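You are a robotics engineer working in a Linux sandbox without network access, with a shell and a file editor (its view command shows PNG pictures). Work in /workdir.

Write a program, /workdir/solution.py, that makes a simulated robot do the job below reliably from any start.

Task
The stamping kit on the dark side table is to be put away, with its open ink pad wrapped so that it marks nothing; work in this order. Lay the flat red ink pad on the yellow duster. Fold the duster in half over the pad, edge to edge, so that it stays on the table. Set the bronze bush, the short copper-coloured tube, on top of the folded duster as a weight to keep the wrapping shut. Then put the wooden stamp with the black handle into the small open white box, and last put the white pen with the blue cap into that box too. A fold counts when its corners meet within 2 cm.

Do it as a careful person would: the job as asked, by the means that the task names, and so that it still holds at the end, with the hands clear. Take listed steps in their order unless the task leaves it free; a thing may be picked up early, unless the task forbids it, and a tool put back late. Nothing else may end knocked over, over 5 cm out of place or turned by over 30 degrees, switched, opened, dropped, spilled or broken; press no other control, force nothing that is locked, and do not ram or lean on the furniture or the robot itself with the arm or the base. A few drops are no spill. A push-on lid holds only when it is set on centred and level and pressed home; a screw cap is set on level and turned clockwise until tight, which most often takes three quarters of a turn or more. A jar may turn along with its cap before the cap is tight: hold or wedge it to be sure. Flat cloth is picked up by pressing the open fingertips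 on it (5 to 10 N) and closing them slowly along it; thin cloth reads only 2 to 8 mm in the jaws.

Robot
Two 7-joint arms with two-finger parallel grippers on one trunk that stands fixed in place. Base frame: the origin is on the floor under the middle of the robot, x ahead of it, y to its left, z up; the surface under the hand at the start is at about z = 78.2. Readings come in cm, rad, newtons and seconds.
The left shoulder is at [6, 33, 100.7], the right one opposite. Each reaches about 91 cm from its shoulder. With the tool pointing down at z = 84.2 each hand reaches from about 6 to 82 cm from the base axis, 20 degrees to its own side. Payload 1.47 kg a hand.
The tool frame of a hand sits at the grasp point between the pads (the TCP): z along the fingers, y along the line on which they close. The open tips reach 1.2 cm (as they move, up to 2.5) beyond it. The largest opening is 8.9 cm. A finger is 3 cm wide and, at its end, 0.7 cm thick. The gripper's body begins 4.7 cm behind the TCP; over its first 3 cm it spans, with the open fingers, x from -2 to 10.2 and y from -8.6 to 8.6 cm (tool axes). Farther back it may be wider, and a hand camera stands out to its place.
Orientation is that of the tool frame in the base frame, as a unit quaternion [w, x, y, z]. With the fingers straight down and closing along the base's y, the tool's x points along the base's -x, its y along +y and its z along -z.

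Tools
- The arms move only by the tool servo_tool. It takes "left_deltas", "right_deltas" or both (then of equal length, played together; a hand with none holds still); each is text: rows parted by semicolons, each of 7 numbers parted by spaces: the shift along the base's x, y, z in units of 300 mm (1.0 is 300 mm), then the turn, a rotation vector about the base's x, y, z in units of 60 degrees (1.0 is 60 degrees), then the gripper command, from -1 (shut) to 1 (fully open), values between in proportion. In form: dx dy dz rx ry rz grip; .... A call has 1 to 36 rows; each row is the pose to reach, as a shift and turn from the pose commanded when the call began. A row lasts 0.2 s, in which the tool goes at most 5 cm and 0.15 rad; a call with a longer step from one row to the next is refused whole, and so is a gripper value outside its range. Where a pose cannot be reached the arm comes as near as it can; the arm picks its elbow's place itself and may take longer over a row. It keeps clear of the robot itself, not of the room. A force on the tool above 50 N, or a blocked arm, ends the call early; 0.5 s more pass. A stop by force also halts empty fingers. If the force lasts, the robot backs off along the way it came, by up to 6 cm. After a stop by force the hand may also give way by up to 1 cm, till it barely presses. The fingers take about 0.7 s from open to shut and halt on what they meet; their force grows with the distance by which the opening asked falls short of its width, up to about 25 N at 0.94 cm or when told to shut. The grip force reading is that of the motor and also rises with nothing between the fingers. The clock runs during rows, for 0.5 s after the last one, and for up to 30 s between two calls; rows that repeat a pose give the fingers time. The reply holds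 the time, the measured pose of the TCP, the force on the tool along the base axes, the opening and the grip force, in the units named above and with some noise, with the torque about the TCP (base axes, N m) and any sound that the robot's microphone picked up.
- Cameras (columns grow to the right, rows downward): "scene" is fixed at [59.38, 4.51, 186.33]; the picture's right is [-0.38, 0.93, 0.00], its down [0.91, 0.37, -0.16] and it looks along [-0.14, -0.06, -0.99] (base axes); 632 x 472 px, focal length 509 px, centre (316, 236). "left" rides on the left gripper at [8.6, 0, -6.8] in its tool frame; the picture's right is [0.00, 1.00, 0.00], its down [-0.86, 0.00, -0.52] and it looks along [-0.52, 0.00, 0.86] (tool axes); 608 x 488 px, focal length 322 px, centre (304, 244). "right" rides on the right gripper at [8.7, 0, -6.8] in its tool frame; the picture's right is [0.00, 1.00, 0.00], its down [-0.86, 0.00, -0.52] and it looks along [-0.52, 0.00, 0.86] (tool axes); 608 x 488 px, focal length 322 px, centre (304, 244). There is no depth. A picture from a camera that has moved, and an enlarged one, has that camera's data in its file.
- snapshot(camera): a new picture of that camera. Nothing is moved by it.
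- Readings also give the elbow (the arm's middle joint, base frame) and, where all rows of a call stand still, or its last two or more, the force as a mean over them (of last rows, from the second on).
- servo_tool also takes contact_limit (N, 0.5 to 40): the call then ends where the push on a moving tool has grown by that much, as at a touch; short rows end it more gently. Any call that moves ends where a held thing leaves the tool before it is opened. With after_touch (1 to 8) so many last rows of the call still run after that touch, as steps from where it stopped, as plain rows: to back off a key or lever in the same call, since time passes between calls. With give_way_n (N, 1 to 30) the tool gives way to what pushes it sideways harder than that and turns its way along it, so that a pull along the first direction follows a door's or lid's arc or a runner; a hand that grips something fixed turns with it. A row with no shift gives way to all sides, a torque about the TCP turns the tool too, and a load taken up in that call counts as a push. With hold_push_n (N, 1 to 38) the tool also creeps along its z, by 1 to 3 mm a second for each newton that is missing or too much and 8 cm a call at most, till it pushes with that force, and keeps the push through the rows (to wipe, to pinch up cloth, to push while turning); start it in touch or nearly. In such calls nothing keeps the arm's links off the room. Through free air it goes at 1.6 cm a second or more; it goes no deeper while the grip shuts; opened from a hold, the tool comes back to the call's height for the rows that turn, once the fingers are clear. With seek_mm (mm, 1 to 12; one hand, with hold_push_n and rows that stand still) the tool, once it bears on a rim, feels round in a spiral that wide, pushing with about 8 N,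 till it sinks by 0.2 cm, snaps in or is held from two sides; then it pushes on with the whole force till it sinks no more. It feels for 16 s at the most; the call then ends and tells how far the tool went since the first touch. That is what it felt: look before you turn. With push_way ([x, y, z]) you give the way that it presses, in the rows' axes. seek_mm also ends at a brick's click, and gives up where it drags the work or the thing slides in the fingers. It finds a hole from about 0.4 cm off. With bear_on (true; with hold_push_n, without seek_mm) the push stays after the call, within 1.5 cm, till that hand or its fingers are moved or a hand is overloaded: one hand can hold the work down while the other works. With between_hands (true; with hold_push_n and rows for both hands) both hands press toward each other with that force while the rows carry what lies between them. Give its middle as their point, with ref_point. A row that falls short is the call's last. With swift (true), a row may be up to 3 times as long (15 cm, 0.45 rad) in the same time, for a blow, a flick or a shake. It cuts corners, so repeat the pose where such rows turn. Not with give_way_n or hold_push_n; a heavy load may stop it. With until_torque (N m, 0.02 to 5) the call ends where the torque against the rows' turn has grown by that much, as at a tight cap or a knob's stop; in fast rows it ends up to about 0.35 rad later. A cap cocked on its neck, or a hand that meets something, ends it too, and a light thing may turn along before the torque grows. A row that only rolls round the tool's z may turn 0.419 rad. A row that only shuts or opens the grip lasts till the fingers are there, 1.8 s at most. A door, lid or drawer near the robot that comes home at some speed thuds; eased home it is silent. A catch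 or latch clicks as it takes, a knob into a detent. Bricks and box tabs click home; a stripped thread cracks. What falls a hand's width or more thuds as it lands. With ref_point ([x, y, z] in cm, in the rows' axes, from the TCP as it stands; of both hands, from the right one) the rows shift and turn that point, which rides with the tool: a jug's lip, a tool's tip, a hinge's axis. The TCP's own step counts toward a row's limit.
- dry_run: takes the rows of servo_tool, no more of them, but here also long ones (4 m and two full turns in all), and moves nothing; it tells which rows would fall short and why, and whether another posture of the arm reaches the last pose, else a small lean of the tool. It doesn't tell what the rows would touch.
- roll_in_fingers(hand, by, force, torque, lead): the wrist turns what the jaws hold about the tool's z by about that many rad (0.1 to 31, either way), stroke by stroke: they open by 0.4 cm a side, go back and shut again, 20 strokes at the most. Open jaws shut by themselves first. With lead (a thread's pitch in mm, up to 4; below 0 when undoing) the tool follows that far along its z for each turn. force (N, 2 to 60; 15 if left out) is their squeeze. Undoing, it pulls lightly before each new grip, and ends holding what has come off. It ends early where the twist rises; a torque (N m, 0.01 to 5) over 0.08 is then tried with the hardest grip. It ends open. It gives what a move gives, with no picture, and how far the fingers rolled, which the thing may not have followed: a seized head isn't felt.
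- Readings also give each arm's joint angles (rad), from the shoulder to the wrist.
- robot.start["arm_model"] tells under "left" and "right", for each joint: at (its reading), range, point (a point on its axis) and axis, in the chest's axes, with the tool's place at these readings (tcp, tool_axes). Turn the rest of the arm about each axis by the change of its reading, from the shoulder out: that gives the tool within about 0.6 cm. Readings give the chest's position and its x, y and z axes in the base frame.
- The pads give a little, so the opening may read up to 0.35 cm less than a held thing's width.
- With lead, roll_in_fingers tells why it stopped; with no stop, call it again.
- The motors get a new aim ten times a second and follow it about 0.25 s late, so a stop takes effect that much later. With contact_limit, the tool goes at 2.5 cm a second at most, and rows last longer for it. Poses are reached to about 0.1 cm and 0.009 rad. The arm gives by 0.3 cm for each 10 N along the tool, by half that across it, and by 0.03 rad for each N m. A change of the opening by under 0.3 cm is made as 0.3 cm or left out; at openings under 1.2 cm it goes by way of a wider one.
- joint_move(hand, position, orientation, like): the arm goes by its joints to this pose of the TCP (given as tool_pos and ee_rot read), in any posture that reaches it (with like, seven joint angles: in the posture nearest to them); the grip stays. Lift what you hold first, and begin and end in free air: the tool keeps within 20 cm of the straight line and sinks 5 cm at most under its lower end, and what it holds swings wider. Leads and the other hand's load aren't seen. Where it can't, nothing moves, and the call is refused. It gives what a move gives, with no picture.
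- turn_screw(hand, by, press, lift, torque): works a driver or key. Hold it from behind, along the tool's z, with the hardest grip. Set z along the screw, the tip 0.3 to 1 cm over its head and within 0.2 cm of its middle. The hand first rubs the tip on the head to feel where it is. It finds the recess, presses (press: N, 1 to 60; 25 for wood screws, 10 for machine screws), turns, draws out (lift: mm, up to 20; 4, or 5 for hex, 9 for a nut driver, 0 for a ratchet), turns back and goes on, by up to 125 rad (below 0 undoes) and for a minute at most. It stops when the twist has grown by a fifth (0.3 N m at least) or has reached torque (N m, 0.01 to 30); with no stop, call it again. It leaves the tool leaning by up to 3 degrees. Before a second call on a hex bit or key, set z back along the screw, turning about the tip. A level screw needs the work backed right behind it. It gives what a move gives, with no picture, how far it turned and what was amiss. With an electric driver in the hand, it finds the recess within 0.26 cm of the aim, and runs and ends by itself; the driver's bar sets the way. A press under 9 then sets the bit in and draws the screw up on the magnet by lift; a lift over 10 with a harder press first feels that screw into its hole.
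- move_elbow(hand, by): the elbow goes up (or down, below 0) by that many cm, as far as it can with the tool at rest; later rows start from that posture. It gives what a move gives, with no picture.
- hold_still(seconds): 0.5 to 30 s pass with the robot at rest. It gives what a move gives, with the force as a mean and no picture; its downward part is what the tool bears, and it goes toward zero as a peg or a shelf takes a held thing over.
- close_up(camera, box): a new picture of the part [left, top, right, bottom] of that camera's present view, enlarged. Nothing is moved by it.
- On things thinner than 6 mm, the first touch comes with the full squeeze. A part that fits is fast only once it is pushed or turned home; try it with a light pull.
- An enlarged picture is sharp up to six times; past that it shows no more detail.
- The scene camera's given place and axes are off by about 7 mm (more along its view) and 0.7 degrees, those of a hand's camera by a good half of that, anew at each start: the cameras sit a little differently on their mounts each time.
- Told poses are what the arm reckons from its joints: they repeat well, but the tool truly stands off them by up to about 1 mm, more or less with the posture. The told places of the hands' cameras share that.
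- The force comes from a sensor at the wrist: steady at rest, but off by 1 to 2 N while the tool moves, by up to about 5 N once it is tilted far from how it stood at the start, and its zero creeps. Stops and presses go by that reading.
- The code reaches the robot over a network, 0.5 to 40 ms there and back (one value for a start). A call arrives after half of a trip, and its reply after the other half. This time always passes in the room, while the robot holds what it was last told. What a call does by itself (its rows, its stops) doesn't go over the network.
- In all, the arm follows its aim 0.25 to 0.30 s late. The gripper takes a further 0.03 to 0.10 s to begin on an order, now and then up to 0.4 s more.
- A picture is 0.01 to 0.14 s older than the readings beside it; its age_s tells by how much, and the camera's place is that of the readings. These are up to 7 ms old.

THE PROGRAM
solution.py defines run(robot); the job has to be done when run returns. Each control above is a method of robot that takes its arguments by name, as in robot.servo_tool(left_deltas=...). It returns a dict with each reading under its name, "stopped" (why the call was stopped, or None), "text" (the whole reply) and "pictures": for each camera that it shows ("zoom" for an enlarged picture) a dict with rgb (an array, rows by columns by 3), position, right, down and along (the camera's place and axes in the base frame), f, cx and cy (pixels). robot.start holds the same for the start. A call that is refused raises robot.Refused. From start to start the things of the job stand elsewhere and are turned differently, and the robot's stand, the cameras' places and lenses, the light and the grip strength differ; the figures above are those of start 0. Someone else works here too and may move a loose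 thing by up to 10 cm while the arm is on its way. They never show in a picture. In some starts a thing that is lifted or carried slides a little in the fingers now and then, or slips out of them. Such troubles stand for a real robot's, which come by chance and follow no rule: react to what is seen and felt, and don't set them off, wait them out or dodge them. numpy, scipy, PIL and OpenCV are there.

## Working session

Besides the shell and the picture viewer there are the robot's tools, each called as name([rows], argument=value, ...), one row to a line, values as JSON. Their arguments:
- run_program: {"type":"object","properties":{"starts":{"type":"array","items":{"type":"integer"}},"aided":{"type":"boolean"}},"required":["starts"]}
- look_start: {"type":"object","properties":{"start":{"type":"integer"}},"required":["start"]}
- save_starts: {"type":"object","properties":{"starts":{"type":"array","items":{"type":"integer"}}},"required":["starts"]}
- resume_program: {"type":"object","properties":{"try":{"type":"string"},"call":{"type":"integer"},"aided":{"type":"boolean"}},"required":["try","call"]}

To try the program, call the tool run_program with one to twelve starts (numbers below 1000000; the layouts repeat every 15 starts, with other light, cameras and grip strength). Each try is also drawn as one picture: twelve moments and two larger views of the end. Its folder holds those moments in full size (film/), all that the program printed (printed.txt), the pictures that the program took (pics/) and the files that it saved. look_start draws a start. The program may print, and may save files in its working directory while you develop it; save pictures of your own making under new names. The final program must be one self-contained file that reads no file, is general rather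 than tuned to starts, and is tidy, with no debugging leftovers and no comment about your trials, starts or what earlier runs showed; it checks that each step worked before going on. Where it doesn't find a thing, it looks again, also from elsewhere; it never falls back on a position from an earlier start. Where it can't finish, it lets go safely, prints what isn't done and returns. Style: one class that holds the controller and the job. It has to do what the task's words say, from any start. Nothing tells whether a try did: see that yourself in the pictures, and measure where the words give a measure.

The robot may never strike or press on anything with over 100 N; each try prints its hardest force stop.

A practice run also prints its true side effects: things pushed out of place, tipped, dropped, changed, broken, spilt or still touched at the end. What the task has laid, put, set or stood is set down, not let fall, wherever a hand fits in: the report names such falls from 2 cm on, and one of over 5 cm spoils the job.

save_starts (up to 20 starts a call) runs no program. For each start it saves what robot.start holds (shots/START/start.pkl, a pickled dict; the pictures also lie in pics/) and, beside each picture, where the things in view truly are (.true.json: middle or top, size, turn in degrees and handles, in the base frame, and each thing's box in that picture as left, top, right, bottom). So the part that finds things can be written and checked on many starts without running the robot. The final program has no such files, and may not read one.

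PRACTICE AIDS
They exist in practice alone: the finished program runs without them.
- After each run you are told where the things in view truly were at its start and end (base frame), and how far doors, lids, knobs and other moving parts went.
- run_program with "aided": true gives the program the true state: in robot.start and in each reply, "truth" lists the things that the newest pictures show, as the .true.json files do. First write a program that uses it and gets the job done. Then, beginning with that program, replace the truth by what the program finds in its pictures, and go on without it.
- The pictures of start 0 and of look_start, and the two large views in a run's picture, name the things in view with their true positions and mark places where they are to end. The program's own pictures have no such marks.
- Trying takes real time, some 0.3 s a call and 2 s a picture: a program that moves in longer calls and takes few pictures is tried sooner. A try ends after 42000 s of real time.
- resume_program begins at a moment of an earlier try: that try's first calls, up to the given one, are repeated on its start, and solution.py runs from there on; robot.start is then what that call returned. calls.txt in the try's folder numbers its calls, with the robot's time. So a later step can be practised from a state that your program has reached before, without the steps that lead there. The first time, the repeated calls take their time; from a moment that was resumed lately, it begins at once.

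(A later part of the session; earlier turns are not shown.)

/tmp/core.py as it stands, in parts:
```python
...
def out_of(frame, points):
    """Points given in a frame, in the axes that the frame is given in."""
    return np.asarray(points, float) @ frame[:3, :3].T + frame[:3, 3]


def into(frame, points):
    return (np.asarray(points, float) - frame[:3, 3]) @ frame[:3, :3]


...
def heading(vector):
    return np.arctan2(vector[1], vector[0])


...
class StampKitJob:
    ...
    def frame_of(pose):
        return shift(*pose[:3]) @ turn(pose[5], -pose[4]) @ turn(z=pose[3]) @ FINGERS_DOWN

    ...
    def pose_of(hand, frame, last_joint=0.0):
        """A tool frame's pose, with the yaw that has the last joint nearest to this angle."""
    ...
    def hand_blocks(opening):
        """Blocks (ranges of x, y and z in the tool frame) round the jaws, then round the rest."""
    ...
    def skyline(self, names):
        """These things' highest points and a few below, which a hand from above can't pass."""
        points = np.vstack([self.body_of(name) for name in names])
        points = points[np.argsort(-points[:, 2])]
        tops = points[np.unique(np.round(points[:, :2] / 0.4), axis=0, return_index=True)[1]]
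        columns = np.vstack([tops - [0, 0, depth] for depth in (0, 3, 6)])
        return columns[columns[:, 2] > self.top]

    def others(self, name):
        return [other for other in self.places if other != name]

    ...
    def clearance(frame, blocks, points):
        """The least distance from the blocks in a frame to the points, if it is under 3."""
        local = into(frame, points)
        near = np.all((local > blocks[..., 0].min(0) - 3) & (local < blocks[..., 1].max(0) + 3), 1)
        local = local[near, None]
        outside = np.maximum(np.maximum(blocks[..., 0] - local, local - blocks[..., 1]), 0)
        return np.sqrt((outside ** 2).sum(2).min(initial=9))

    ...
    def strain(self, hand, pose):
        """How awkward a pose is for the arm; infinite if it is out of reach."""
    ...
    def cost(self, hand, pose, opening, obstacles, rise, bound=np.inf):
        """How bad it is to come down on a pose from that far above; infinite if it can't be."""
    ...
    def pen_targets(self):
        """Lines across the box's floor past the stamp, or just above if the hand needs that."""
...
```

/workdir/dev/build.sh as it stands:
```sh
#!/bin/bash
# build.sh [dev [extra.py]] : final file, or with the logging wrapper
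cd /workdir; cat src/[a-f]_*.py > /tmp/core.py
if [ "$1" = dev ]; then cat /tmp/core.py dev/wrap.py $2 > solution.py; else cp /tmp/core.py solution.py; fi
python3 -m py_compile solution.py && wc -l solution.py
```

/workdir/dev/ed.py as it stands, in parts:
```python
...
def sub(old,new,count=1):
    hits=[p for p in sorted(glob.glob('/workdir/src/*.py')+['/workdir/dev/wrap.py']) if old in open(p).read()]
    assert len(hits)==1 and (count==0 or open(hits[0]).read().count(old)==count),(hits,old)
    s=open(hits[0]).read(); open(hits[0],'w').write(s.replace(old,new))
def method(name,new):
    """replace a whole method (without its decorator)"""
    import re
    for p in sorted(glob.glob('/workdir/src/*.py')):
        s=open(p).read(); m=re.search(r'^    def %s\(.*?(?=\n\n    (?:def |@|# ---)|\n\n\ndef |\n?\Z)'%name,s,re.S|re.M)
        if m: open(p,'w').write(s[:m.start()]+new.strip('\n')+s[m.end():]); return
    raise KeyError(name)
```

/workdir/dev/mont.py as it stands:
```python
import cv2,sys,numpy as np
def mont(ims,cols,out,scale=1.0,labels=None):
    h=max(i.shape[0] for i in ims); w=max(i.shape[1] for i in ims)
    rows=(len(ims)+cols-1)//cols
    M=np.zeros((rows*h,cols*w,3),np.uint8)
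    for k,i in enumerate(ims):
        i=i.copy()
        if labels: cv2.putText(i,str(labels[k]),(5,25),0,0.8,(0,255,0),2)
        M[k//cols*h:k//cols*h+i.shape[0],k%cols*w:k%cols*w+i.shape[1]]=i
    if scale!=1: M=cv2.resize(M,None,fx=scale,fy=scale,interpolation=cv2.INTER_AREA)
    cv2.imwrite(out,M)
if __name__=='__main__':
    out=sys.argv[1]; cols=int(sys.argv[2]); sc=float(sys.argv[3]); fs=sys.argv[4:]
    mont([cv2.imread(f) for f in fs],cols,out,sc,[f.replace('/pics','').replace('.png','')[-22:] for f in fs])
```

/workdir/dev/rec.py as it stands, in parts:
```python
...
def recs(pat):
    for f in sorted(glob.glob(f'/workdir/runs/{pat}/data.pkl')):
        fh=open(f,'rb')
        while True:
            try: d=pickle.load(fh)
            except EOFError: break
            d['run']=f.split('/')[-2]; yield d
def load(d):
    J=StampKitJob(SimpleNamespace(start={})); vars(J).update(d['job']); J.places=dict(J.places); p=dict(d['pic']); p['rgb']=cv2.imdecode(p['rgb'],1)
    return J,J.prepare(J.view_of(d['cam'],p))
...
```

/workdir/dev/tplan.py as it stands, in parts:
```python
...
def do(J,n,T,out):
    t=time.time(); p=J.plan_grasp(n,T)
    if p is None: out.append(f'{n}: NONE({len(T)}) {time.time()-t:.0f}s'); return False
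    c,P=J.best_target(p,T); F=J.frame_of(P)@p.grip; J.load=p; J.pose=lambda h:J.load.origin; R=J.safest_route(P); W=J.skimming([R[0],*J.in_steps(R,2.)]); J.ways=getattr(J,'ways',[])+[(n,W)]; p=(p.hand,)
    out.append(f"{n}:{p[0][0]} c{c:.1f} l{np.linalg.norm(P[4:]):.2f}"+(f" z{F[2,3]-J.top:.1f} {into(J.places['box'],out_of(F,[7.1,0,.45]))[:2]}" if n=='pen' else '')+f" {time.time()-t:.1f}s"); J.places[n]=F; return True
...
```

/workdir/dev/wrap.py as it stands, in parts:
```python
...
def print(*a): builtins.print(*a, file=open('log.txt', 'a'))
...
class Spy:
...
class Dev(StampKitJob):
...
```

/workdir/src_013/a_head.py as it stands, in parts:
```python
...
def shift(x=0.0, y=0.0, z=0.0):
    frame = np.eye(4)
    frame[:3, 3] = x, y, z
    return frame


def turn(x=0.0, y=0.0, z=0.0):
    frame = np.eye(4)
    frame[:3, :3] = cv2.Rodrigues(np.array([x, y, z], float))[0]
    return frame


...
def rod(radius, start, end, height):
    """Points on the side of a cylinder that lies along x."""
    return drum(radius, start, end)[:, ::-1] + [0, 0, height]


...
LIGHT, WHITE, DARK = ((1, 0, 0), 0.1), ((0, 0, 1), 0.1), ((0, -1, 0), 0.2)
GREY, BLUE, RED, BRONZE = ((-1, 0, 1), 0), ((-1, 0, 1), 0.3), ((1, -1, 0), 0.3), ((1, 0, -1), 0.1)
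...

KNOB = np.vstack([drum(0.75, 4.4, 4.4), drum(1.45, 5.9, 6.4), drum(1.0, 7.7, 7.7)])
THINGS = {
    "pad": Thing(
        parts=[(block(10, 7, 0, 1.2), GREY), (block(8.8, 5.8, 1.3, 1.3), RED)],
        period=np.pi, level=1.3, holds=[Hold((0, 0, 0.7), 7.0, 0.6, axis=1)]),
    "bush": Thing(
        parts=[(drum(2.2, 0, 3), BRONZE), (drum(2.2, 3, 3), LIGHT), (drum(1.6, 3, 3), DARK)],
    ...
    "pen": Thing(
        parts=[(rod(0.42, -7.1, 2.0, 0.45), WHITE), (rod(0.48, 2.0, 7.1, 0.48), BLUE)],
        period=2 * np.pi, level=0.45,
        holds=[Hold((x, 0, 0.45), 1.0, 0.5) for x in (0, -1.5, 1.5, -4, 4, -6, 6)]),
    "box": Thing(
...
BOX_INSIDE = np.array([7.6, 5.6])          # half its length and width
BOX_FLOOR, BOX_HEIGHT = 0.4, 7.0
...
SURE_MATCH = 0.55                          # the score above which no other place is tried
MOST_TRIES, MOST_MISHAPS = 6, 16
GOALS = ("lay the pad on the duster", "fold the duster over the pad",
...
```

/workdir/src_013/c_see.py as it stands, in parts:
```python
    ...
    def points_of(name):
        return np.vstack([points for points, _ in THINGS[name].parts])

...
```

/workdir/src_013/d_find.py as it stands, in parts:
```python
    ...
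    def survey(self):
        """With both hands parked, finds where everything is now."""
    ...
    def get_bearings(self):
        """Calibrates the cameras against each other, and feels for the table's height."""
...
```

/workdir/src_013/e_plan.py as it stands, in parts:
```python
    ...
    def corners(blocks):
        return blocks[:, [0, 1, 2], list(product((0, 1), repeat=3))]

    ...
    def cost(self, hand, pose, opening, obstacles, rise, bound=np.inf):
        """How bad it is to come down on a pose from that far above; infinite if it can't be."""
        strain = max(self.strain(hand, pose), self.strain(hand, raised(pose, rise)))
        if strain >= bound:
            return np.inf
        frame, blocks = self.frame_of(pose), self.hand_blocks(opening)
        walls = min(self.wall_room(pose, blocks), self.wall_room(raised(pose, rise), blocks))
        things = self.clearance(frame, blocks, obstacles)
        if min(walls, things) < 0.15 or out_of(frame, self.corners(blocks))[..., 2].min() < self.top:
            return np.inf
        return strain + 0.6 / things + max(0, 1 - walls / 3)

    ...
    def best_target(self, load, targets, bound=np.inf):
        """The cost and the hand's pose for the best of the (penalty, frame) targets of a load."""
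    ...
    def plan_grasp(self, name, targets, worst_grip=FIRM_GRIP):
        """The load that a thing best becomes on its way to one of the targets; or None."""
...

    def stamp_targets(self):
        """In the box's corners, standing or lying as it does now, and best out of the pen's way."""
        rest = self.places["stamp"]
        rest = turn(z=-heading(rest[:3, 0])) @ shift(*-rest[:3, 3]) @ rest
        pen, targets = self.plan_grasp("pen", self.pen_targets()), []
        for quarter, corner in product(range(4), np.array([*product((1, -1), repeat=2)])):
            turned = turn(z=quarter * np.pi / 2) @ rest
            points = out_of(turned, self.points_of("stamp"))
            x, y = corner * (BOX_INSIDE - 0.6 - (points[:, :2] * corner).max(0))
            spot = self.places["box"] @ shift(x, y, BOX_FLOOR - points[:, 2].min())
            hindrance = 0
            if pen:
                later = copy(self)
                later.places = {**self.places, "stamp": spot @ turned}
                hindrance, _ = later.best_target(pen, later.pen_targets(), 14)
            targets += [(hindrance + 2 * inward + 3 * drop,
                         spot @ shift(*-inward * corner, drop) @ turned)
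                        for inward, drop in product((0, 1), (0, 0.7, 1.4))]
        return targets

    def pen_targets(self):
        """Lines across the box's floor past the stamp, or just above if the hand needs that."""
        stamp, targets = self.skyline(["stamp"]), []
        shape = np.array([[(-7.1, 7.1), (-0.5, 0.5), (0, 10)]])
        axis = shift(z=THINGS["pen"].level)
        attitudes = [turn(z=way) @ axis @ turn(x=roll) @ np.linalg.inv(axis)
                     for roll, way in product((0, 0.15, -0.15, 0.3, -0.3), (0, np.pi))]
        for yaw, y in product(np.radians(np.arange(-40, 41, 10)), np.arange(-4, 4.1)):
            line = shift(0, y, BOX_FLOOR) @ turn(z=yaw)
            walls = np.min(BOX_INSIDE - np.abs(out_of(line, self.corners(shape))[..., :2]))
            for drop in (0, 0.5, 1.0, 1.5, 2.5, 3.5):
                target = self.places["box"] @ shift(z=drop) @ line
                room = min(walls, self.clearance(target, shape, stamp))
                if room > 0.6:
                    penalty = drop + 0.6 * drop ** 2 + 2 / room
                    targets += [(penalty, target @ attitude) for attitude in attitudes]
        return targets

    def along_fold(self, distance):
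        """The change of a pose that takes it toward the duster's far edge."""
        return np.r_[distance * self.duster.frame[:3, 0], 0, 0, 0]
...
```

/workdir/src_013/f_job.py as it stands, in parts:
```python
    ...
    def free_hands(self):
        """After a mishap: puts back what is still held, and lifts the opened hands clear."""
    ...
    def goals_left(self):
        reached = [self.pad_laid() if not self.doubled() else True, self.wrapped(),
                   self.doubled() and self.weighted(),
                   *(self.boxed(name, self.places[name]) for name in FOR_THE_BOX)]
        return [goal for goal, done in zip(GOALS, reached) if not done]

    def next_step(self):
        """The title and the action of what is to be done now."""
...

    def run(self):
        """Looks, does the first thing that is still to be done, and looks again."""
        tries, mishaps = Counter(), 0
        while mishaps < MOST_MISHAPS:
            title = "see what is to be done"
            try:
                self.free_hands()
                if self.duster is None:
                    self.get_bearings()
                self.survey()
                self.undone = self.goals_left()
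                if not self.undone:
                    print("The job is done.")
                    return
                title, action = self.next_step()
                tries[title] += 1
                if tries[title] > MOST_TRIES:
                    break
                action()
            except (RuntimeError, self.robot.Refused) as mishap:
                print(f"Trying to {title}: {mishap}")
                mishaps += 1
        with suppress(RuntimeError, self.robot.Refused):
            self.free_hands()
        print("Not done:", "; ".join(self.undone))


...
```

```bash
cd /workdir; for s in 3 4 6 25; do echo == $s; awk '/STEP.*put the pen/{f=1} f' runs/013_start$s/log.txt | grep -v -E "duster|CLOTH|scene" | sed -E 's/ el \[.*q7 [-0-9.]+//' | cut -c1-170 | tail -19 | head -15; done
```

```text
== 3
      . 135 315.9 r [36.76 -1.26 12.99] w 2.61 F [0.3, -0.4, 0.0] 
      . 136 316.8 r [36.79 -1.36 12.98] w 2.61 F [0.4, -0.3, -0.1] 
    refine 137 right pen 0.84 err [-0.17  0.    0.15] 1 tilt 0
      . 138 320.6 r [36.66 -1.36  6.61] w 2.61 F [0.2, -0.1, 0.1] 
      . 139 323.4 r [36.77 -1.37  2.64] w 2.61 F [0.3, -0.1, 0.4] 
    refine 140 right pen 0.78 err [-0.17  0.    0.15] 1 tilt 0
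      . 141 325.3 r [36.74 -1.28  2.73] w 0.99 F [1.2, 0.6, 3.0] 
      . 143 332.5 r [ 68.89 -26.52  12.54] w 0.96 F [0.2, -0.3, -0.2] 
      . 145 334.7 r [ 68.97 -26.53  12.59] w 0.96 F [0.3, -0.2, 0.2] 
    refine 147 right box 0.66 err [-0.07  0.04  0.07] 0 tilt 0
      . 148 337.5 r [ 68.97 -26.51  12.7 ] w 0.96 F [0.4, -0.2, 0.1] 
      . 150 339.5 r [ 68.93 -26.46  12.57] w 0.96 F [0.4, -0.5, 0.3] 
      . 151 343.5 r [ 69.01 -26.52   6.45] w 0.96 F [0.4, 0.5, 0.3] 
  let go pen [ 69.01 -26.52  83.52  -3.15  -0.01   0.  ] foot 3.53 tilt 11
      . 152 344.6 r [ 68.99 -26.51   6.41] w 2.15 F [0.4, -0.1, 0.3] 
== 4
      . 109 259.5 r [44.6  24.38 13.02] w 2.6 F [0.2, 0.0, 0.6] 
      . 110 260.5 r [44.59 24.39 13.01] w 2.6 F [-0.3, -0.2, 0.0] 
    refine 111 right pen 0.87 err [ 0.03 -0.09  0.16] -0 tilt 0
      . 112 264.1 r [44.58 24.28  6.76] w 2.6 F [0.3, -0.2, 0.4] 
      . 113 266.9 r [44.56 24.24  2.86] w 2.6 F [-0.2, -0.5, 0.0] 
    refine 114 right pen 0.82 err [ 0.03 -0.09  0.16] -0 tilt 0
      . 115 273.7 r [44.55 24.28  2.87] w 0.91 F [-0.2, -0.4, 0.2] 
      . 117 281.1 r [ 69.02 -11.4   12.75] w 0.91 F [-0.1, -0.6, 0.1] 
      . 118 282.7 r [ 73.39 -10.94  11.69] w 0.91 F [-0.4, -0.4, 0.1] 
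    refine 120 right box 0.65 err [-0.05 -0.03  0.08] -0 tilt 0
      . 121 291.9 r [ 73.49 -10.84  11.65] w 0.91 F [-0.2, -0.6, 0.0] 
      . 122 293.1 r [ 73.44 -10.78  11.65] w 0.91 F [-0.1, -0.7, 0.3] 
      . 123 297.4 r [ 73.45 -10.86   4.55] w 0.91 F [-0.3, -0.9, 0.4] 
  let go pen [ 73.45 -10.86  82.53  -0.4    0.14  -0.06] foot 1.42 tilt 27
      . 124 298.6 r [ 73.45 -10.86   4.55] w 2.13 F [-0.2, -0.7, 0.4] 
== 6
      . 127 301.1 r [ 29.75 -13.7   13.01] w 2.6 F [0.1, 0.1, 0.2] 
      . 128 302.1 r [ 29.87 -13.64  13.  ] w 2.6 F [-0.2, 0.0, 0.0] 
    refine 129 right pen 0.90 err [ 0.01 -0.05  0.15] -0 tilt 0
      . 130 305.8 r [ 29.78 -13.71   6.6 ] w 2.6 F [-0.2, -0.1, 0.1] 
      . 131 308.5 r [ 29.75 -13.71   2.66] w 2.6 F [0.0, 0.1, 0.0] 
    refine 132 right pen 0.84 err [ 0.01 -0.05  0.15] -0 tilt 0
      . 133 310.5 r [ 29.8  -13.69   2.57] w 1.04 F [0.0, 0.0, 0.0] 
      . 135 315.7 r [ 47.54 -33.59  12.44] w 1.04 F [-0.1, 0.2, -0.1] 
      . 136 317.2 r [ 47.86 -37.67  12.46] w 1.04 F [-0.1, 0.2, -0.5] 
    refine 138 right box 0.61 err [ 0.01 -0.01  0.07] 1 tilt 0
      . 139 322.5 r [ 47.69 -37.8   12.46] w 1.04 F [0.0, 0.3, -0.3] 
      . 140 323.6 r [ 47.67 -37.71  12.45] w 1.04 F [-0.2, 0.1, -0.4] 
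      . 141 327.5 r [ 47.72 -37.75   6.15] w 1.04 F [-0.2, 0.1, 0.0] 
  let go pen [ 47.72 -37.75  84.92  -2.56   0.08  -0.12] foot 3.43 tilt 8
      . 142 328.7 r [ 47.72 -37.75   6.14] w 2.2 F [-0.1, 0.2, 0.0] 
== 25
      . 158 402.3 r [ 57.83 -30.34  12.96] w 2.6 F [-0.5, -0.6, 0.1] 
      . 159 403.2 r [ 57.83 -30.53  13.13] w 2.6 F [-0.6, -0.6, -0.6] 
    refine 160 right pen 0.90 err [-0.03 -0.11  0.06] 0 tilt 60
      . 161 406.8 r [ 57.78 -30.73   6.82] w 2.6 F [-0.8, -0.5, -0.2] 
      . 162 409.7 r [ 57.75 -30.68   2.82] w 2.6 F [-0.4, -0.7, -0.6] 
    refine 163 right pen 0.86 err [-0.03 -0.11  0.06] 0 tilt 60
      . 164 412.1 r [ 57.77 -30.56   2.9 ] w 1.0 F [0.5, 0.1, 1.8] 
      . 166 421.1 r [ 77.19 -31.63  11.57] w 0.96 F [-0.5, -0.4, -0.6] 
      . 167 422.4 r [ 79.47 -34.07  11.66] w 0.96 F [-0.4, -0.6, -0.4] 
    refine 169 right box 0.60 err [-0.01 -0.01  0.08] 1 tilt 0
      . 170 432.2 r [ 79.32 -34.06  11.68] w 0.96 F [-0.4, -0.7, -0.2] 
      . 171 433.3 r [ 79.32 -34.07  11.66] w 0.96 F [-0.3, -0.6, -0.3] 
      . 172 437.2 r [ 79.25 -34.02   5.48] w 0.96 F [-0.3, -0.8, -0.1] 
  let go pen [ 79.25 -34.02  83.96  -1.08   0.21  -0.06] foot 2.42 tilt 36
      . 173 438.3 r [ 79.25 -34.02   5.48] w 2.12 F [-0.3, -0.9, 0.0] 
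```

```bash
cd /workdir; cat dev/rec.py; cat dev/ed.py; cat dev/tplan.py
```

```text
import sys,pickle,glob; sys.path[:0]=['/workdir/dev','/tmp']
from core import *
from mont import mont
np.set_printoptions(precision=2,suppress=True,linewidth=200)
N={'pad':'red ink pad','bush':'bronze bush','stamp':'paid stamp','pen':'ballpoint pen','box':'small white box'}
def recs(pat):
    for f in sorted(glob.glob(f'/workdir/runs/{pat}/data.pkl')):
        fh=open(f,'rb')
        while True:
            try: d=pickle.load(fh)
            except EOFError: break
            d['run']=f.split('/')[-2]; yield d
def load(d):
    J=StampKitJob(SimpleNamespace(start={})); vars(J).update(d['job']); J.places=dict(J.places); p=dict(d['pic']); p['rgb']=cv2.imdecode(p['rgb'],1)
    return J,J.prepare(J.view_of(d['cam'],p))
def crop(J,v,c,half,size=300,gamma=.7):
    px=J.pixels(v,np.array(c,float)); k=v.focal/np.linalg.norm(v.eye-c)*half; h=size/2
    M=np.array([[h/k,0,h-px[0]*h/k],[0,h/k,h-px[1]*h/k]])
    return (255*(cv2.warpAffine(v.rgb[...,::-1].copy(),M,(size,size))/255.)**gamma).astype(np.uint8)
def true_frame(d,n):
    t=d['truth'][N[n]]; return shift(*t['centre'][:2],t['foot_top_z'][0])@turn(z=np.radians(t['yaw']+(90 if n=='box' else 0)))
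def draw(J,v,im,n,F,col):
    for P,_ in THINGS[n].parts: cv2.polylines(im,[cv2.convexHull(J.pixels(v,out_of(F,P)).round().astype(np.int32))],True,col,1)
def one(run,n): return next(d for d in recs(run) if d['n']==n)
import glob
def sub(old,new,count=1):
    hits=[p for p in sorted(glob.glob('/workdir/src/*.py')+['/workdir/dev/wrap.py']) if old in open(p).read()]
    assert len(hits)==1 and (count==0 or open(hits[0]).read().count(old)==count),(hits,old)
    s=open(hits[0]).read(); open(hits[0],'w').write(s.replace(old,new))
def method(name,new):
    """replace a whole method (without its decorator)"""
    import re
    for p in sorted(glob.glob('/workdir/src/*.py')):
        s=open(p).read(); m=re.search(r'^    def %s\(.*?(?=\n\n    (?:def |@|# ---)|\n\n\ndef |\n?\Z)'%name,s,re.S|re.M)
        if m: open(p,'w').write(s[:m.start()]+new.strip('\n')+s[m.end():]); return
    raise KeyError(name)
import sys,time,pickle; sys.path[:0]=['dev','/tmp']
from core import *
from tab import truth
np.set_printoptions(precision=2,suppress=True,linewidth=200)
N={'pad':'red ink pad','bush':'bronze bush','stamp':'paid stamp','pen':'ballpoint pen','box':'small white box'}
def set_duster(J,C):
    c=np.array([[C[0],C[1]],[C[3],C[2]]],float); c[...,2]=J.top
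    a,b=np.meshgrid(np.linspace(0,1,50),np.linspace(0,1,50)); a=a.reshape(-1,1); b=b.reshape(-1,1)
    J.duster=SimpleNamespace(frame=shift(*c.mean((0,1)))@turn(z=heading((c[0]-c[1]).mean(0))-np.pi/2),corners=c,points=a*(b*c[0,0]+(1-b)*c[0,1])+(1-a)*(b*c[1,0]+(1-b)*c[1,1]),depths=np.linalg.norm(c[:,0]-c[:,1],axis=1),widths=np.linalg.norm(c[0]-c[1],axis=1))
def make(s):
    T=truth(s); J=StampKitJob(SimpleNamespace(start=pickle.load(open(f'shots/{s}/start.pkl','rb')))); t=T['side table top']; J.top=t['top'][2]
    J.table=shift(*t['top'])@turn(z=np.radians(t['yaw']+180))@shift(-3,-1); J.table_half=np.array([26.7,40.3])
    for n in N: t=T[N[n]]; J.places[n]=shift(*t['centre'][:2],J.top)@turn(z=np.radians(t['yaw']+(90 if n=='box' else 0)))
    J.paper=out_of(J.table,block(21,15,0,0)+[14,29,0])
    if 'picking list' in T: set_duster(J,T['picking list']['own_corners']); J.paper=J.duster.points
    set_duster(J,T['yellow duster']['own_corners']); return J
def do(J,n,T,out):
    t=time.time(); p=J.plan_grasp(n,T)
    if p is None: out.append(f'{n}: NONE({len(T)}) {time.time()-t:.0f}s'); return False
    c,P=J.best_target(p,T); F=J.frame_of(P)@p.grip; J.load=p; J.pose=lambda h:J.load.origin; R=J.safest_route(P); W=J.skimming([R[0],*J.in_steps(R,2.)]); J.ways=getattr(J,'ways',[])+[(n,W)]; p=(p.hand,)
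    out.append(f"{n}:{p[0][0]} c{c:.1f} l{np.linalg.norm(P[4:]):.2f}"+(f" z{F[2,3]-J.top:.1f} {into(J.places['box'],out_of(F,[7.1,0,.45]))[:2]}" if n=='pen' else '')+f" {time.time()-t:.1f}s"); J.places[n]=F; return True
def sim(J):
    out=[]; t=time.time()
    try: S=J.plan_site()
    except RuntimeError as e: return ['NONE '+str(e)]
    out.append(f'{S.shift[:2]} {S.in_way} {time.time()-t:.1f}s')
    for n in S.in_way: do(J,n,J.free_spots(n,S.cloth,J.places[n][:3,3]),out)
    c=J.duster.corners+S.shift; set_duster(J,[c[0,0],c[0,1],c[1,1],c[1,0]])
    S=J.plan_site()
    if S.in_way or S.shift.any(): out.append(f'AGAIN {S.shift} {S.in_way}')
    do(J,'pad',J.pad_targets(),out); set_duster(J,[c[0].mean(0),c[0,1],c[1,1],c[1].mean(0)])
    for n in ('bush','stamp','pen'): do(J,n,getattr(J,n+'_targets')(),out)
    return out
if __name__=='__main__':
    for s in (map(int,sys.argv[1:]) if sys.argv[1:] else list(range(15))+[22,23,25,40]): print(s,' | '.join(sim(make(s))))
```

```bash
cd /workdir; cat > /tmp/a.py <<'E'
from rec import *
import core
for run,n in (('013_start3',149),('013_start6',138),('013_start11',None),('013_start8',None)):
    R=[d for d in recs(run) if d['job']['load'] and d['job']['load'].name=='pen']; d=R[-1]
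    J,v=load(d); L=J.load; B=J.places['box']; S=np.linalg.inv(B)@J.places['stamp']
    print(run,'box in table',into(J.table,B[:3,3]),np.degrees(heading(B[:3,0])-heading(J.table[:3,0])),'stamp',S[:2,3],np.degrees(heading(S[:3,0])),'hold',L.hold.point, 'grip',L.grip[:3,3])
    obs=J.skyline(J.others('pen')); best={}
    for pen,T in J.pen_targets():
        drop=round(out_of(T,[0,0,.45])[2]-J.top-.85,1); P=J.pose_of(L.hand,T@np.linalg.inv(L.grip))
        c=J.cost(L.hand,P,2.2,obs,8.8)
        if pen+c<best.get(drop,(np.inf,))[0]:
            F=J.frame_of(P); bl=J.hand_blocks(2.2); TB=np.linalg.inv(B)@T
            best[drop]=(pen+c,pen,J.strain(L.hand,P),J.clearance(F,bl,J.skyline(['box'])),J.clearance(F,bl,J.skyline(['stamp'])),TB[1,3],np.degrees(heading(TB[:3,0])))
    for k in best: print('  ',k,np.array(best[k]))
E
PYTHONPATH=dev python3 /tmp/a.py
```

```text
Traceback (most recent call last):
  File "/tmp/a.py", line 1, in <module>
    from rec import *
  File "/workdir/dev/rec.py", line 2, in <module>
    from core import *
  File "/tmp/core.py", line 15, in <module>
    import cv2
ModuleNotFoundError: No module named 'cv2'
```

```bash
cd /workdir; cp /tmp/a.py dev/tdrop.py; python3 dev/tdrop.py
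```

```text
013_start3 box in table [  8.92 -21.87   0.  ] -37.232614294218514 stamp [-4.26  1.03] 90.14956712077264 hold (-1.5, 0, 0.45) grip [-1.53  0.    2.74]
   3.5 [  13.14   12.68    0.07    2.      1.87   -0.   -150.  ]
013_start6 box in table [  2.36 -30.22   0.  ] 58.379441874128915 stamp [4.26 0.92] -89.2797583585031 hold (-1.5, 0, 0.45) grip [1.45 0.01 2.58]
   3.5 [ 14.2   12.91   0.78   1.16   1.79  -0.06 -30.  ]
013_start11 box in table [ 15.48 -26.25   0.  ] -5.743248707084369 stamp [-4.33 -0.95] 90.03362656274034 hold (-1.5, 0, 0.45) grip [ 1.49 -0.01  2.58]
   3.5 [ 13.79  12.76   0.11   1.87   1.87   0.   150.  ]
013_start8 box in table [  1.74 -31.78   0.  ] 40.77587956122449 stamp [ 4.59 -1.01] 90.6018379785272 hold (0, 0, 0.45) grip [ 0.08 -0.    2.67]
   3.5 [  14.46   12.51    1.26    0.88    1.13   -0.12 -150.  ]
   2.5 [  10.94    9.39    0.71    0.71    0.74    2.   -160.  ]
```

```bash
cd /workdir; cat > /tmp/e.py <<'E'
import sys; sys.path.insert(0,'/workdir/dev')
from ed import *
method('stamp_targets','''
    def stamp_targets(self):
        """In the box's corners, standing or lying as it does now, and best out of the pen's way."""
        rest = turn(z=-heading(self.places["stamp"][:3, 0])) @ self.places["stamp"]
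        points = out_of(rest, self.points_of("stamp"))
        half = np.ptp(points, axis=0)[:2] / 2
        rest = shift(*-half) @ shift(*-points.min(0)) @ rest
        pen, later, targets = self.plan_grasp("pen", self.pen_targets()), copy(self), []
        for yaw, margin, *corner in product((0, np.pi / 2), (0.8, 1.6), (1, -1), (1, -1)):
            x, y = corner * (BOX_INSIDE - margin - (half[::-1] if yaw else half))
            spot = self.places["box"] @ shift(x, y, BOX_FLOOR) @ turn(z=yaw)
            later.places = {**self.places, "stamp": spot @ rest}
            hindrance = later.best_target(pen, later.pen_targets(), 12)[0] if pen else margin
            targets += [(hindrance + 3 * drop, spot @ shift(z=drop) @ turn(z=way) @ rest)
                        for drop, way in product((0, 0.7, 1.4), (0, np.pi))]
        return targets
''')
method('pen_targets','''
    def pen_targets(self):
        """Lines across the box's floor past the stamp, with an end raised if the hand needs it."""
        stamp, targets = self.skyline(["stamp"]), []
        shape = np.array([[(-PEN_HALF, PEN_HALF), (-0.5, 0.5), (0, 10)]])
        axis = shift(z=THINGS["pen"].level)
        attitudes = [turn(z=way) @ axis @ turn(x=roll) @ np.linalg.inv(axis)
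                     for roll, way in product((0, 0.15, -0.15, 0.3, -0.3), (0, np.pi))]
        for yaw, y in product((0, 0.35, -0.35, 0.5, -0.5, 0.62, -0.62), np.arange(-4.2, 4.3, 0.7)):
            line = shift(0, y, BOX_FLOOR) @ turn(z=yaw)
            walls = np.min(BOX_INSIDE - np.abs(out_of(line, self.corners(shape))[..., :2]))
            for rise, slope in product((0.6, 1.2, 1.8, 2.6, 3.5), (0, 1, -1)):
                target = (self.places["box"] @ shift(z=rise) @ line
                          @ turn(y=np.arcsin(slope * rise / PEN_HALF)))
                room = walls > 0.45 and min(walls, self.clearance(target, shape, stamp))
                if room > 0.45:
                    penalty = (0.4 if slope else 1.0) * rise ** 2 + 1.5 / room ** 2
                    targets += [(penalty, target @ attitude) for attitude in attitudes]
        return targets
''')
sub('''(rod(0.42, -7.1, 2.0, 0.45), WHITE), (rod(0.48, 2.0, 7.1, 0.48), BLUE)''','''(rod(0.42, -PEN_HALF, 2, 0.45), WHITE), (rod(0.48, 2, PEN_HALF, 0.48), BLUE)''')
sub('''KNOB = np.vstack(''','''PEN_HALF = 7.1
KNOB = np.vstack(''')
sub("for x in (0, -1.5, 1.5, -4, 4, -6, 6)","for x in (-1.5, 1.5, -4, 4, -6, 6)")
E
python3 /tmp/e.py; dev/build.sh dev
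python3 - <<'E'
s=open('/workdir/dev/tplan.py').read()
s=s.replace('''f" z{F[2,3]-J.top:.1f} {into(J.places['box'],out_of(F,[7.1,0,.45]))[:2]}" if n=='pen' else \'\'''','''f" rise{F[2,3]-J.top-.4:.1f} {into(J.places['box'],out_of(F,[7.1,0,.45]))} clr{J.clearance(J.frame_of(P),J.hand_blocks(2.2),J.skyline(J.others(n))):.2f}" if n=='pen' else f" {into(J.places['box'],F[:3,3])}" if n=='stamp' else \'\'''')
s=s.replace("for n in ('bush','stamp','pen'): do(J,n,getattr(J,n+'_targets')(),out)","""for n in ('bush','stamp','pen'):
        t=time.time(); T=getattr(J,n+'_targets')(); t=time.time()-t; do(J,n,T,out); out[-1]+=f'+{t:.0f}s'
    out=[o for o in out if o[:4] not in ('pad:','bush') or 'NONE' in o]""")
open('/workdir/dev/tplan.py','w').write(s)
E
(timeout 550 python3 -u dev/tplan.py 0 1 2 3 4 5 6 7 > /tmp/p1.txt &  timeout 550 python3 -u dev/tplan.py 8 9 10 11 12 13 14 25 > /tmp/p2.txt; wait); cat /tmp/p1.txt /tmp/p2.txt | sed -E 's/ \[.*\| stamp/ stamp/'
```

```text
1377 solution.py
0 stamp:r c5.5 l0.00 [ 5.3 -1.8  0.4] 0.5s+4s | pen:r c4.1 l0.00 rise1.2 [-6.23 -2.7   2.05] clr0.79 0.5s+0s
1 stamp:r c5.5 l0.00 [ 5.3 -1.8  0.4] 0.3s+4s | pen:r c3.3 l0.02 rise1.2 [6.21 4.09 0.84] clr0.90 0.5s+0s
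2 stamp:r c11.5 l0.00 [ 3.8 -3.3  0.4] 0.7s+8s | pen:r c5.1 l0.04 rise1.8 [-6.13 -2.65  0.84] clr0.41 9.6s+0s
3 stamp:r c5.5 l0.00 [5.3 1.8 0.4] 0.4s+5s | pen:r c4.1 l0.00 rise1.2 [-6.23  2.7   2.05] clr0.79 1.1s+0s
4 stamp:r c11.6 l0.00 [3.8 3.3 0.4] 0.5s+8s | pen:r c6.6 l0.15 rise1.2 [ 6.65 -3.13  0.84] clr0.32 6.1s+0s
5 stamp:r c5.9 l0.00 [-3.8  3.3  0.4] 0.4s+6s | pen:r c3.7 l0.02 rise1.2 [6.21 2.69 0.84] clr0.39 2.2s+0s
6 stamp:r c6.6 l0.00 [-5.3 -1.8  0.4] 0.5s+5s | pen:r c5.2 l0.00 rise1.2 [-6.23  4.1   2.05] clr0.79 1.0s+0s
7 stamp:r c7.3 l0.00 [5.3 1.8 0.4] 0.2s+5s | pen:r c5.1 l0.18 rise1.8 [ 6.13 -4.05  0.84] clr0.94 0.9s+0s
8 stamp:r c7.6 l0.00 [5.3 1.8 0.4] 0.4s+9s | pen:r c6.3 l0.30 rise1.8 [-6.13  2.65  0.84] clr0.31 2.1s+0s
9 stamp:r c5.5 l0.00 [-5.3 -1.8  0.4] 0.3s+5s | pen:r c4.1 l0.00 rise1.2 [-6.23  4.1   2.05] clr0.79 0.7s+0s
10 stamp:r c9.8 l0.15 [5.3 1.8 0.4] 0.4s+4s | pen:r c7.8 l0.30 rise1.8 [-6.13  2.65  0.84] clr0.31 1.7s+0s
11 stamp:r c8.2 l0.00 [5.3 1.8 0.4] 0.5s+7s | pen:r c4.7 l0.00 rise1.2 [-6.23  2.7   2.05] clr0.79 1.1s+0s
12 stamp:r c7.7 l0.00 [3.8 3.3 0.4] 0.4s+7s | pen:r c4.1 l0.02 rise1.2 [-6.21  2.69  0.84] clr0.39 3.0s+0s
13 stamp:r c7.6 l0.00 [ 5.3 -1.8  0.4] 0.6s+8s | pen:r c6.2 l0.23 rise1.2 [-6.07 -2.62  3.24] clr0.32 2.1s+0s
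14 stamp:r c5.8 l0.00 [5.3 1.8 0.4] 0.4s+6s | pen:r c4.2 l0.00 rise1.2 [-6.23  2.7   2.05] clr0.79 1.0s+0s
25 stamp:r c9.8 l0.15 [5.3 1.8 0.4] 0.4s+5s | pen:r c7.8 l0.30 rise1.8 [-6.13  2.65  0.84] clr0.31 1.6s+0s
```

```bash
cd /workdir; cat > /tmp/e.py <<'E'
import sys; sys.path.insert(0,'/workdir/dev')
from ed import *
sub('''            hindrance = later.best_target(pen, later.pen_targets(), 12)[0] if pen else margin
            targets += [(hindrance + 3 * drop, spot @ shift(z=drop) @ turn(z=way) @ rest)
''','''            hindrance = later.best_target(pen, later.pen_targets(), 9)[0] if pen else 0
            targets += [(hindrance + 3 * (margin + drop), spot @ shift(z=drop) @ turn(z=way) @ rest)
''')
E
python3 /tmp/e.py
cat > /tmp/x.py <<'E'
_pt = Dev.pen_targets
Dev.pen_targets = lambda s: [(p, T) for p, T in _pt(s) if abs(T[2, 0]) > 0.45]
E
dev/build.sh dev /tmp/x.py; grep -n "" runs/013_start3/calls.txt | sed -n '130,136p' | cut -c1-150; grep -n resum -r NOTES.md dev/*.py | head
```

```text
1379 solution.py
130:130 303.2 s servo_tool
131:131 304.9 s servo_tool
132:132 307.9 s servo_tool
133:133 308.9 s servo_tool
134:134 308.9 s close_up
135:135 315.9 s servo_tool
136:136 316.8 s servo_tool
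```

```bash
cd /workdir; cat > dev/resume.py <<'E'
# resume.py RUN N > extra.py : job state at (or before) picture call N, for resume_program
from rec import *
import base64,zlib
R=list(recs(sys.argv[1])); d=[r for r in R if r['n']<=int(sys.argv[2])][-1]
sc=next(r for r in R if r['cam']=='scene'); p=dict(sc['pic']); p['rgb']=np.zeros_like(cv2.imdecode(p['rgb'],1))
job={k:v for k,v in d['job'].items() if k not in ('load',)}
print(f'''
import base64, zlib
def run(robot):
    job, pic = pickle.loads(zlib.decompress(base64.b64decode({base64.b64encode(zlib.compress(pickle.dumps((job,p))))!r})))
    spy = Spy(robot); spy.start = dict(robot.start, pictures=dict(scene=pic)); J = spy.job = Dev(spy)
    st = J.state; vars(J).update(job); J.state.update(st)
    try: (globals().get('script') or Dev.run)(J)
    except Exception: print(traceback.format_exc())
''')
E
python3 dev/resume.py 013_start3 134 >> /tmp/x.py; dev/build.sh dev /tmp/x.py
```

```text
1388 solution.py
```

resume_program(try="013_start3", call=133, aided=true)

```text
start 3: the program ran to its end; ended at 352 s after 23 calls; force stops 0; side effects: none; picture: runs/014_start3/film.png
truly, at the start (base frame, cm): red ink pad middle [36.8, 25.0, 77.6], turned -169.0 degrees; yellow duster middle [61.5, -5.1, 77.1], its own corners [[71.7, 7.1, 77.1], [50.0, 5.4, 77.1], [51.6, -16.6, 77.1], [73.4, -14.8, 77.1]], 100% lying open; side table top top [58.7, -5.2, 77.0], turned -174.0 degrees; bronze bush middle [47.2, -29.6, 78.5], turned -77.0 degrees; paid stamp middle [40.7, -17.3, 80.9], turned -124.0 degrees; small white box middle [67.4, -26.5, 80.5], turned 59.0 degrees; ballpoint pen middle [36.8, 4.3, 77.4], turned -169.0 degrees; picking list middle [67.0, 20.8, 77.0], its own corners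 [[55.2, 25.9, 77.0], [58.3, 11.4, 77.0], [78.8, 15.8, 77.0], [75.7, 30.3, 77.0]], 100% lying open
truly, at the end (base frame, cm): red ink pad middle [55.0, -3.9, 77.7], turned -85.0 degrees; yellow duster middle [54.2, -4.2, 77.5], its own corners [[49.0, 6.6, 78.0], [49.0, 6.7, 77.1], [50.5, -15.1, 77.1], [50.6, -14.7, 78.0]], 49% lying open; side table top top [58.7, -5.2, 77.0], turned -174.0 degrees; bronze bush middle [54.8, -4.1, 80.0], turned -42.0 degrees; paid stamp middle [64.3, -23.3, 81.3], turned -119.0 degrees; small white box middle [67.5, -26.5, 80.5], turned 59.0 degrees; ballpoint pen middle [67.5, -28.4, 77.8], turned 175.0 degrees
truly, parts that move: microwave door turns from 0 (shut) to 100 (open) degrees: 0 at the start, 0 to 0 on the way, 0 at the end
```

```bash
cd /workdir; sed -E 's/ el \[.*q7 [-0-9.]+//' runs/014_start3/log.txt | cut -c1-170 | tail -18
```

```text
    refine 9 scene stamp 0.59 err [-0.03 -0.08  0.03] -2 tilt 0
      . 10 330.8 r [ 69.25 -27.56  15.43] w 0.99 F [-0.1, 0.0, -0.1] 
      . 12 333.3 r [ 69.32 -27.54  15.38] w 0.99 F [0.0, -0.2, -0.1] 
    refine 13 scene stamp 0.56 err [-0.03 -0.08  0.03] -2 tilt 0
    refine 14 right box 0.69 err [-0.07  0.04  0.07] 0 tilt 0
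      . 15 336.3 r [ 69.28 -27.46  15.36] w 0.99 F [0.1, -0.2, -0.1] 
      . 17 338.5 r [ 69.29 -27.49  15.4 ] w 0.99 F [0.3, 0.0, 0.2] 
      . 18 344.4 r [ 69.22 -27.52   5.74] w 0.93 F [0.0, -0.4, 0.5] row's line, as far along as the tool got
  let go pen [ 69.22 -27.52  82.81  -0.09  -0.2    0.15] foot 0.23 tilt 42
      . 19 345.6 r [ 69.22 -27.52   5.74] w 2.09 F [0.0, -0.2, 0.1] 
      . 20 347.2 r [ 69.27 -27.57  13.04] w 2.09 F [0.3, 0.2, 0.0] 
      . 21 351.0 r [ 21.91 -20.97  31.84] w 2.09 F [0.3, -0.2, 0.2] 
      . 22 351.9 r [ 22.04 -20.92  31.94] w 2.09 F [0.5, -0.4, 0.0] 
  duster [54.5  -4.18] depths [9.6  9.96] widths [22.27 22.01] area 217
  CLOTH seen L [ 0.  -0.1  0.9] R [0.1 0.4 0.9] gap 0.91 0.99 top 1.5
    refine 23 scene pen 0.37 err [-0.77  1.3   3.52] -5 tilt 60
    search 23 scene pen 0.70 err [-0.11 -0.04  0.15] -0 tilt 60
The job is done.
```

```bash
cd /workdir; cat > /tmp/e.py <<'E'
import sys; sys.path.insert(0,'/workdir/dev')
from ed import *
sub("penalty = (0.4 if slope else 1.0) * rise ** 2 + 1.5 / room ** 2","penalty = (0.2 if slope else 1.5) * rise ** 2 + 1.5 / room ** 2")
sub("product((0.6, 1.2, 1.8, 2.6, 3.5), (0, 1, -1))","product((1.2, 1.8, 2.6, 3.5), (0, 1, -1))")
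sub("return strain + 0.6 / things","return strain + 0.8 / things")
method('run','''
    def run(self):
        """Looks, does the first thing that is still to be done, and looks again."""
        tries = Counter()
        while max(tries.values(), default=0) <= MOST_TRIES:
            title = "see what is to be done"
            try:
                self.free_hands()
                if self.duster is None:
                    self.get_bearings()
                self.survey()
                self.undone = self.goals_left()
                if not self.undone:
                    print("The job is done.")
                    return
                title, action = self.next_step()
                if tries[title] < MOST_TRIES:
                    action()
            except (RuntimeError, self.robot.Refused) as mishap:
                print(f"Trying to {title}: {mishap}")
            tries[title] += 1
        with suppress(RuntimeError, self.robot.Refused):
            self.free_hands()
        print("Not done:", "; ".join(self.undone))
''')
sub("MOST_TRIES, MOST_MISHAPS = 6, 16","MOST_TRIES = 8                             # at any one step")
E
python3 /tmp/e.py; dev/build.sh dev; tail -32 src/f_job.py
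(timeout 550 python3 -u dev/tplan.py 0 2 4 5 7 > /tmp/p1.txt &  timeout 550 python3 -u dev/tplan.py 8 10 12 13 > /tmp/p2.txt; wait); cat /tmp/p1.txt /tmp/p2.txt | sed -E 's/ \[.*\| stamp/ stamp/'
```

```text
1375 solution.py
                   partial(self.transfer, "bush", self.bush_targets),
                   partial(self.transfer, "stamp", self.stamp_targets),
                   partial(self.transfer, "pen", self.pen_targets))
        return self.undone[0], actions[GOALS.index(self.undone[0])]

    def run(self):
        """Looks, does the first thing that is still to be done, and looks again."""
        tries = Counter()
        while max(tries.values(), default=0) <= MOST_TRIES:
            title = "see what is to be done"
            try:
                self.free_hands()
                if self.duster is None:
                    self.get_bearings()
                self.survey()
                self.undone = self.goals_left()
                if not self.undone:
                    print("The job is done.")
                    return
                title, action = self.next_step()
                if tries[title] < MOST_TRIES:
                    action()
            except (RuntimeError, self.robot.Refused) as mishap:
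                print(f"Trying to {title}: {mishap}")
            tries[title] += 1
        with suppress(RuntimeError, self.robot.Refused):
            self.free_hands()
        print("Not done:", "; ".join(self.undone))


def run(robot):
    StampKitJob(robot).run()
0 stamp:r c8.7 l0.00 [-5.3  1.8  0.4] 0.6s+3s | pen:r c4.3 l0.26 rise1.8 [-5.93 -3.94  4.44] clr0.69 0.6s+0s
2 stamp:r c13.1 l0.00 [3.8 3.3 0.4] 0.8s+6s | pen:r c5.4 l0.22 rise2.6 [ 5.94 -3.95  0.82] clr0.66 4.6s+0s
4 stamp:r c12.7 l0.00 [3.8 3.3 0.4] 0.5s+6s | pen:r c5.8 l0.22 rise2.6 [ 5.94 -3.95  0.82] clr0.67 3.7s+0s
5 stamp:r c9.0 l0.00 [-3.8  3.3  0.4] 0.4s+4s | pen:r c3.9 l0.02 rise1.2 [6.21 2.69 0.84] clr0.39 2.0s+0s
7 stamp:r c8.9 l0.00 [5.3 1.8 0.4] 0.2s+3s | pen:r c4.7 l0.18 rise1.8 [ 6.13 -4.05  0.84] clr0.94 0.8s+0s
8 stamp:r c10.1 l0.00 [-3.8  3.3  0.4] 0.4s+7s | pen:r c4.1 l0.11 rise1.8 [6.13 2.65 0.84] clr0.65 3.6s+0s
10 stamp:r c11.8 l0.15 [5.3 1.8 0.4] 0.4s+3s | pen:r c6.0 l0.27 rise2.6 [ 5.65 -3.09  6.02] clr0.71 1.2s+0s
12 stamp:r c9.3 l0.00 [3.8 3.3 0.4] 0.4s+6s | pen:r c4.3 l0.02 rise1.2 [-6.21  2.69  0.84] clr0.39 2.8s+0s
13 stamp:r c9.2 l0.00 [ 5.3 -1.8  0.4] 0.5s+6s | pen:r c5.1 l0.18 rise1.8 [-5.93 -2.54  4.44] clr0.94 1.8s+0s
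```

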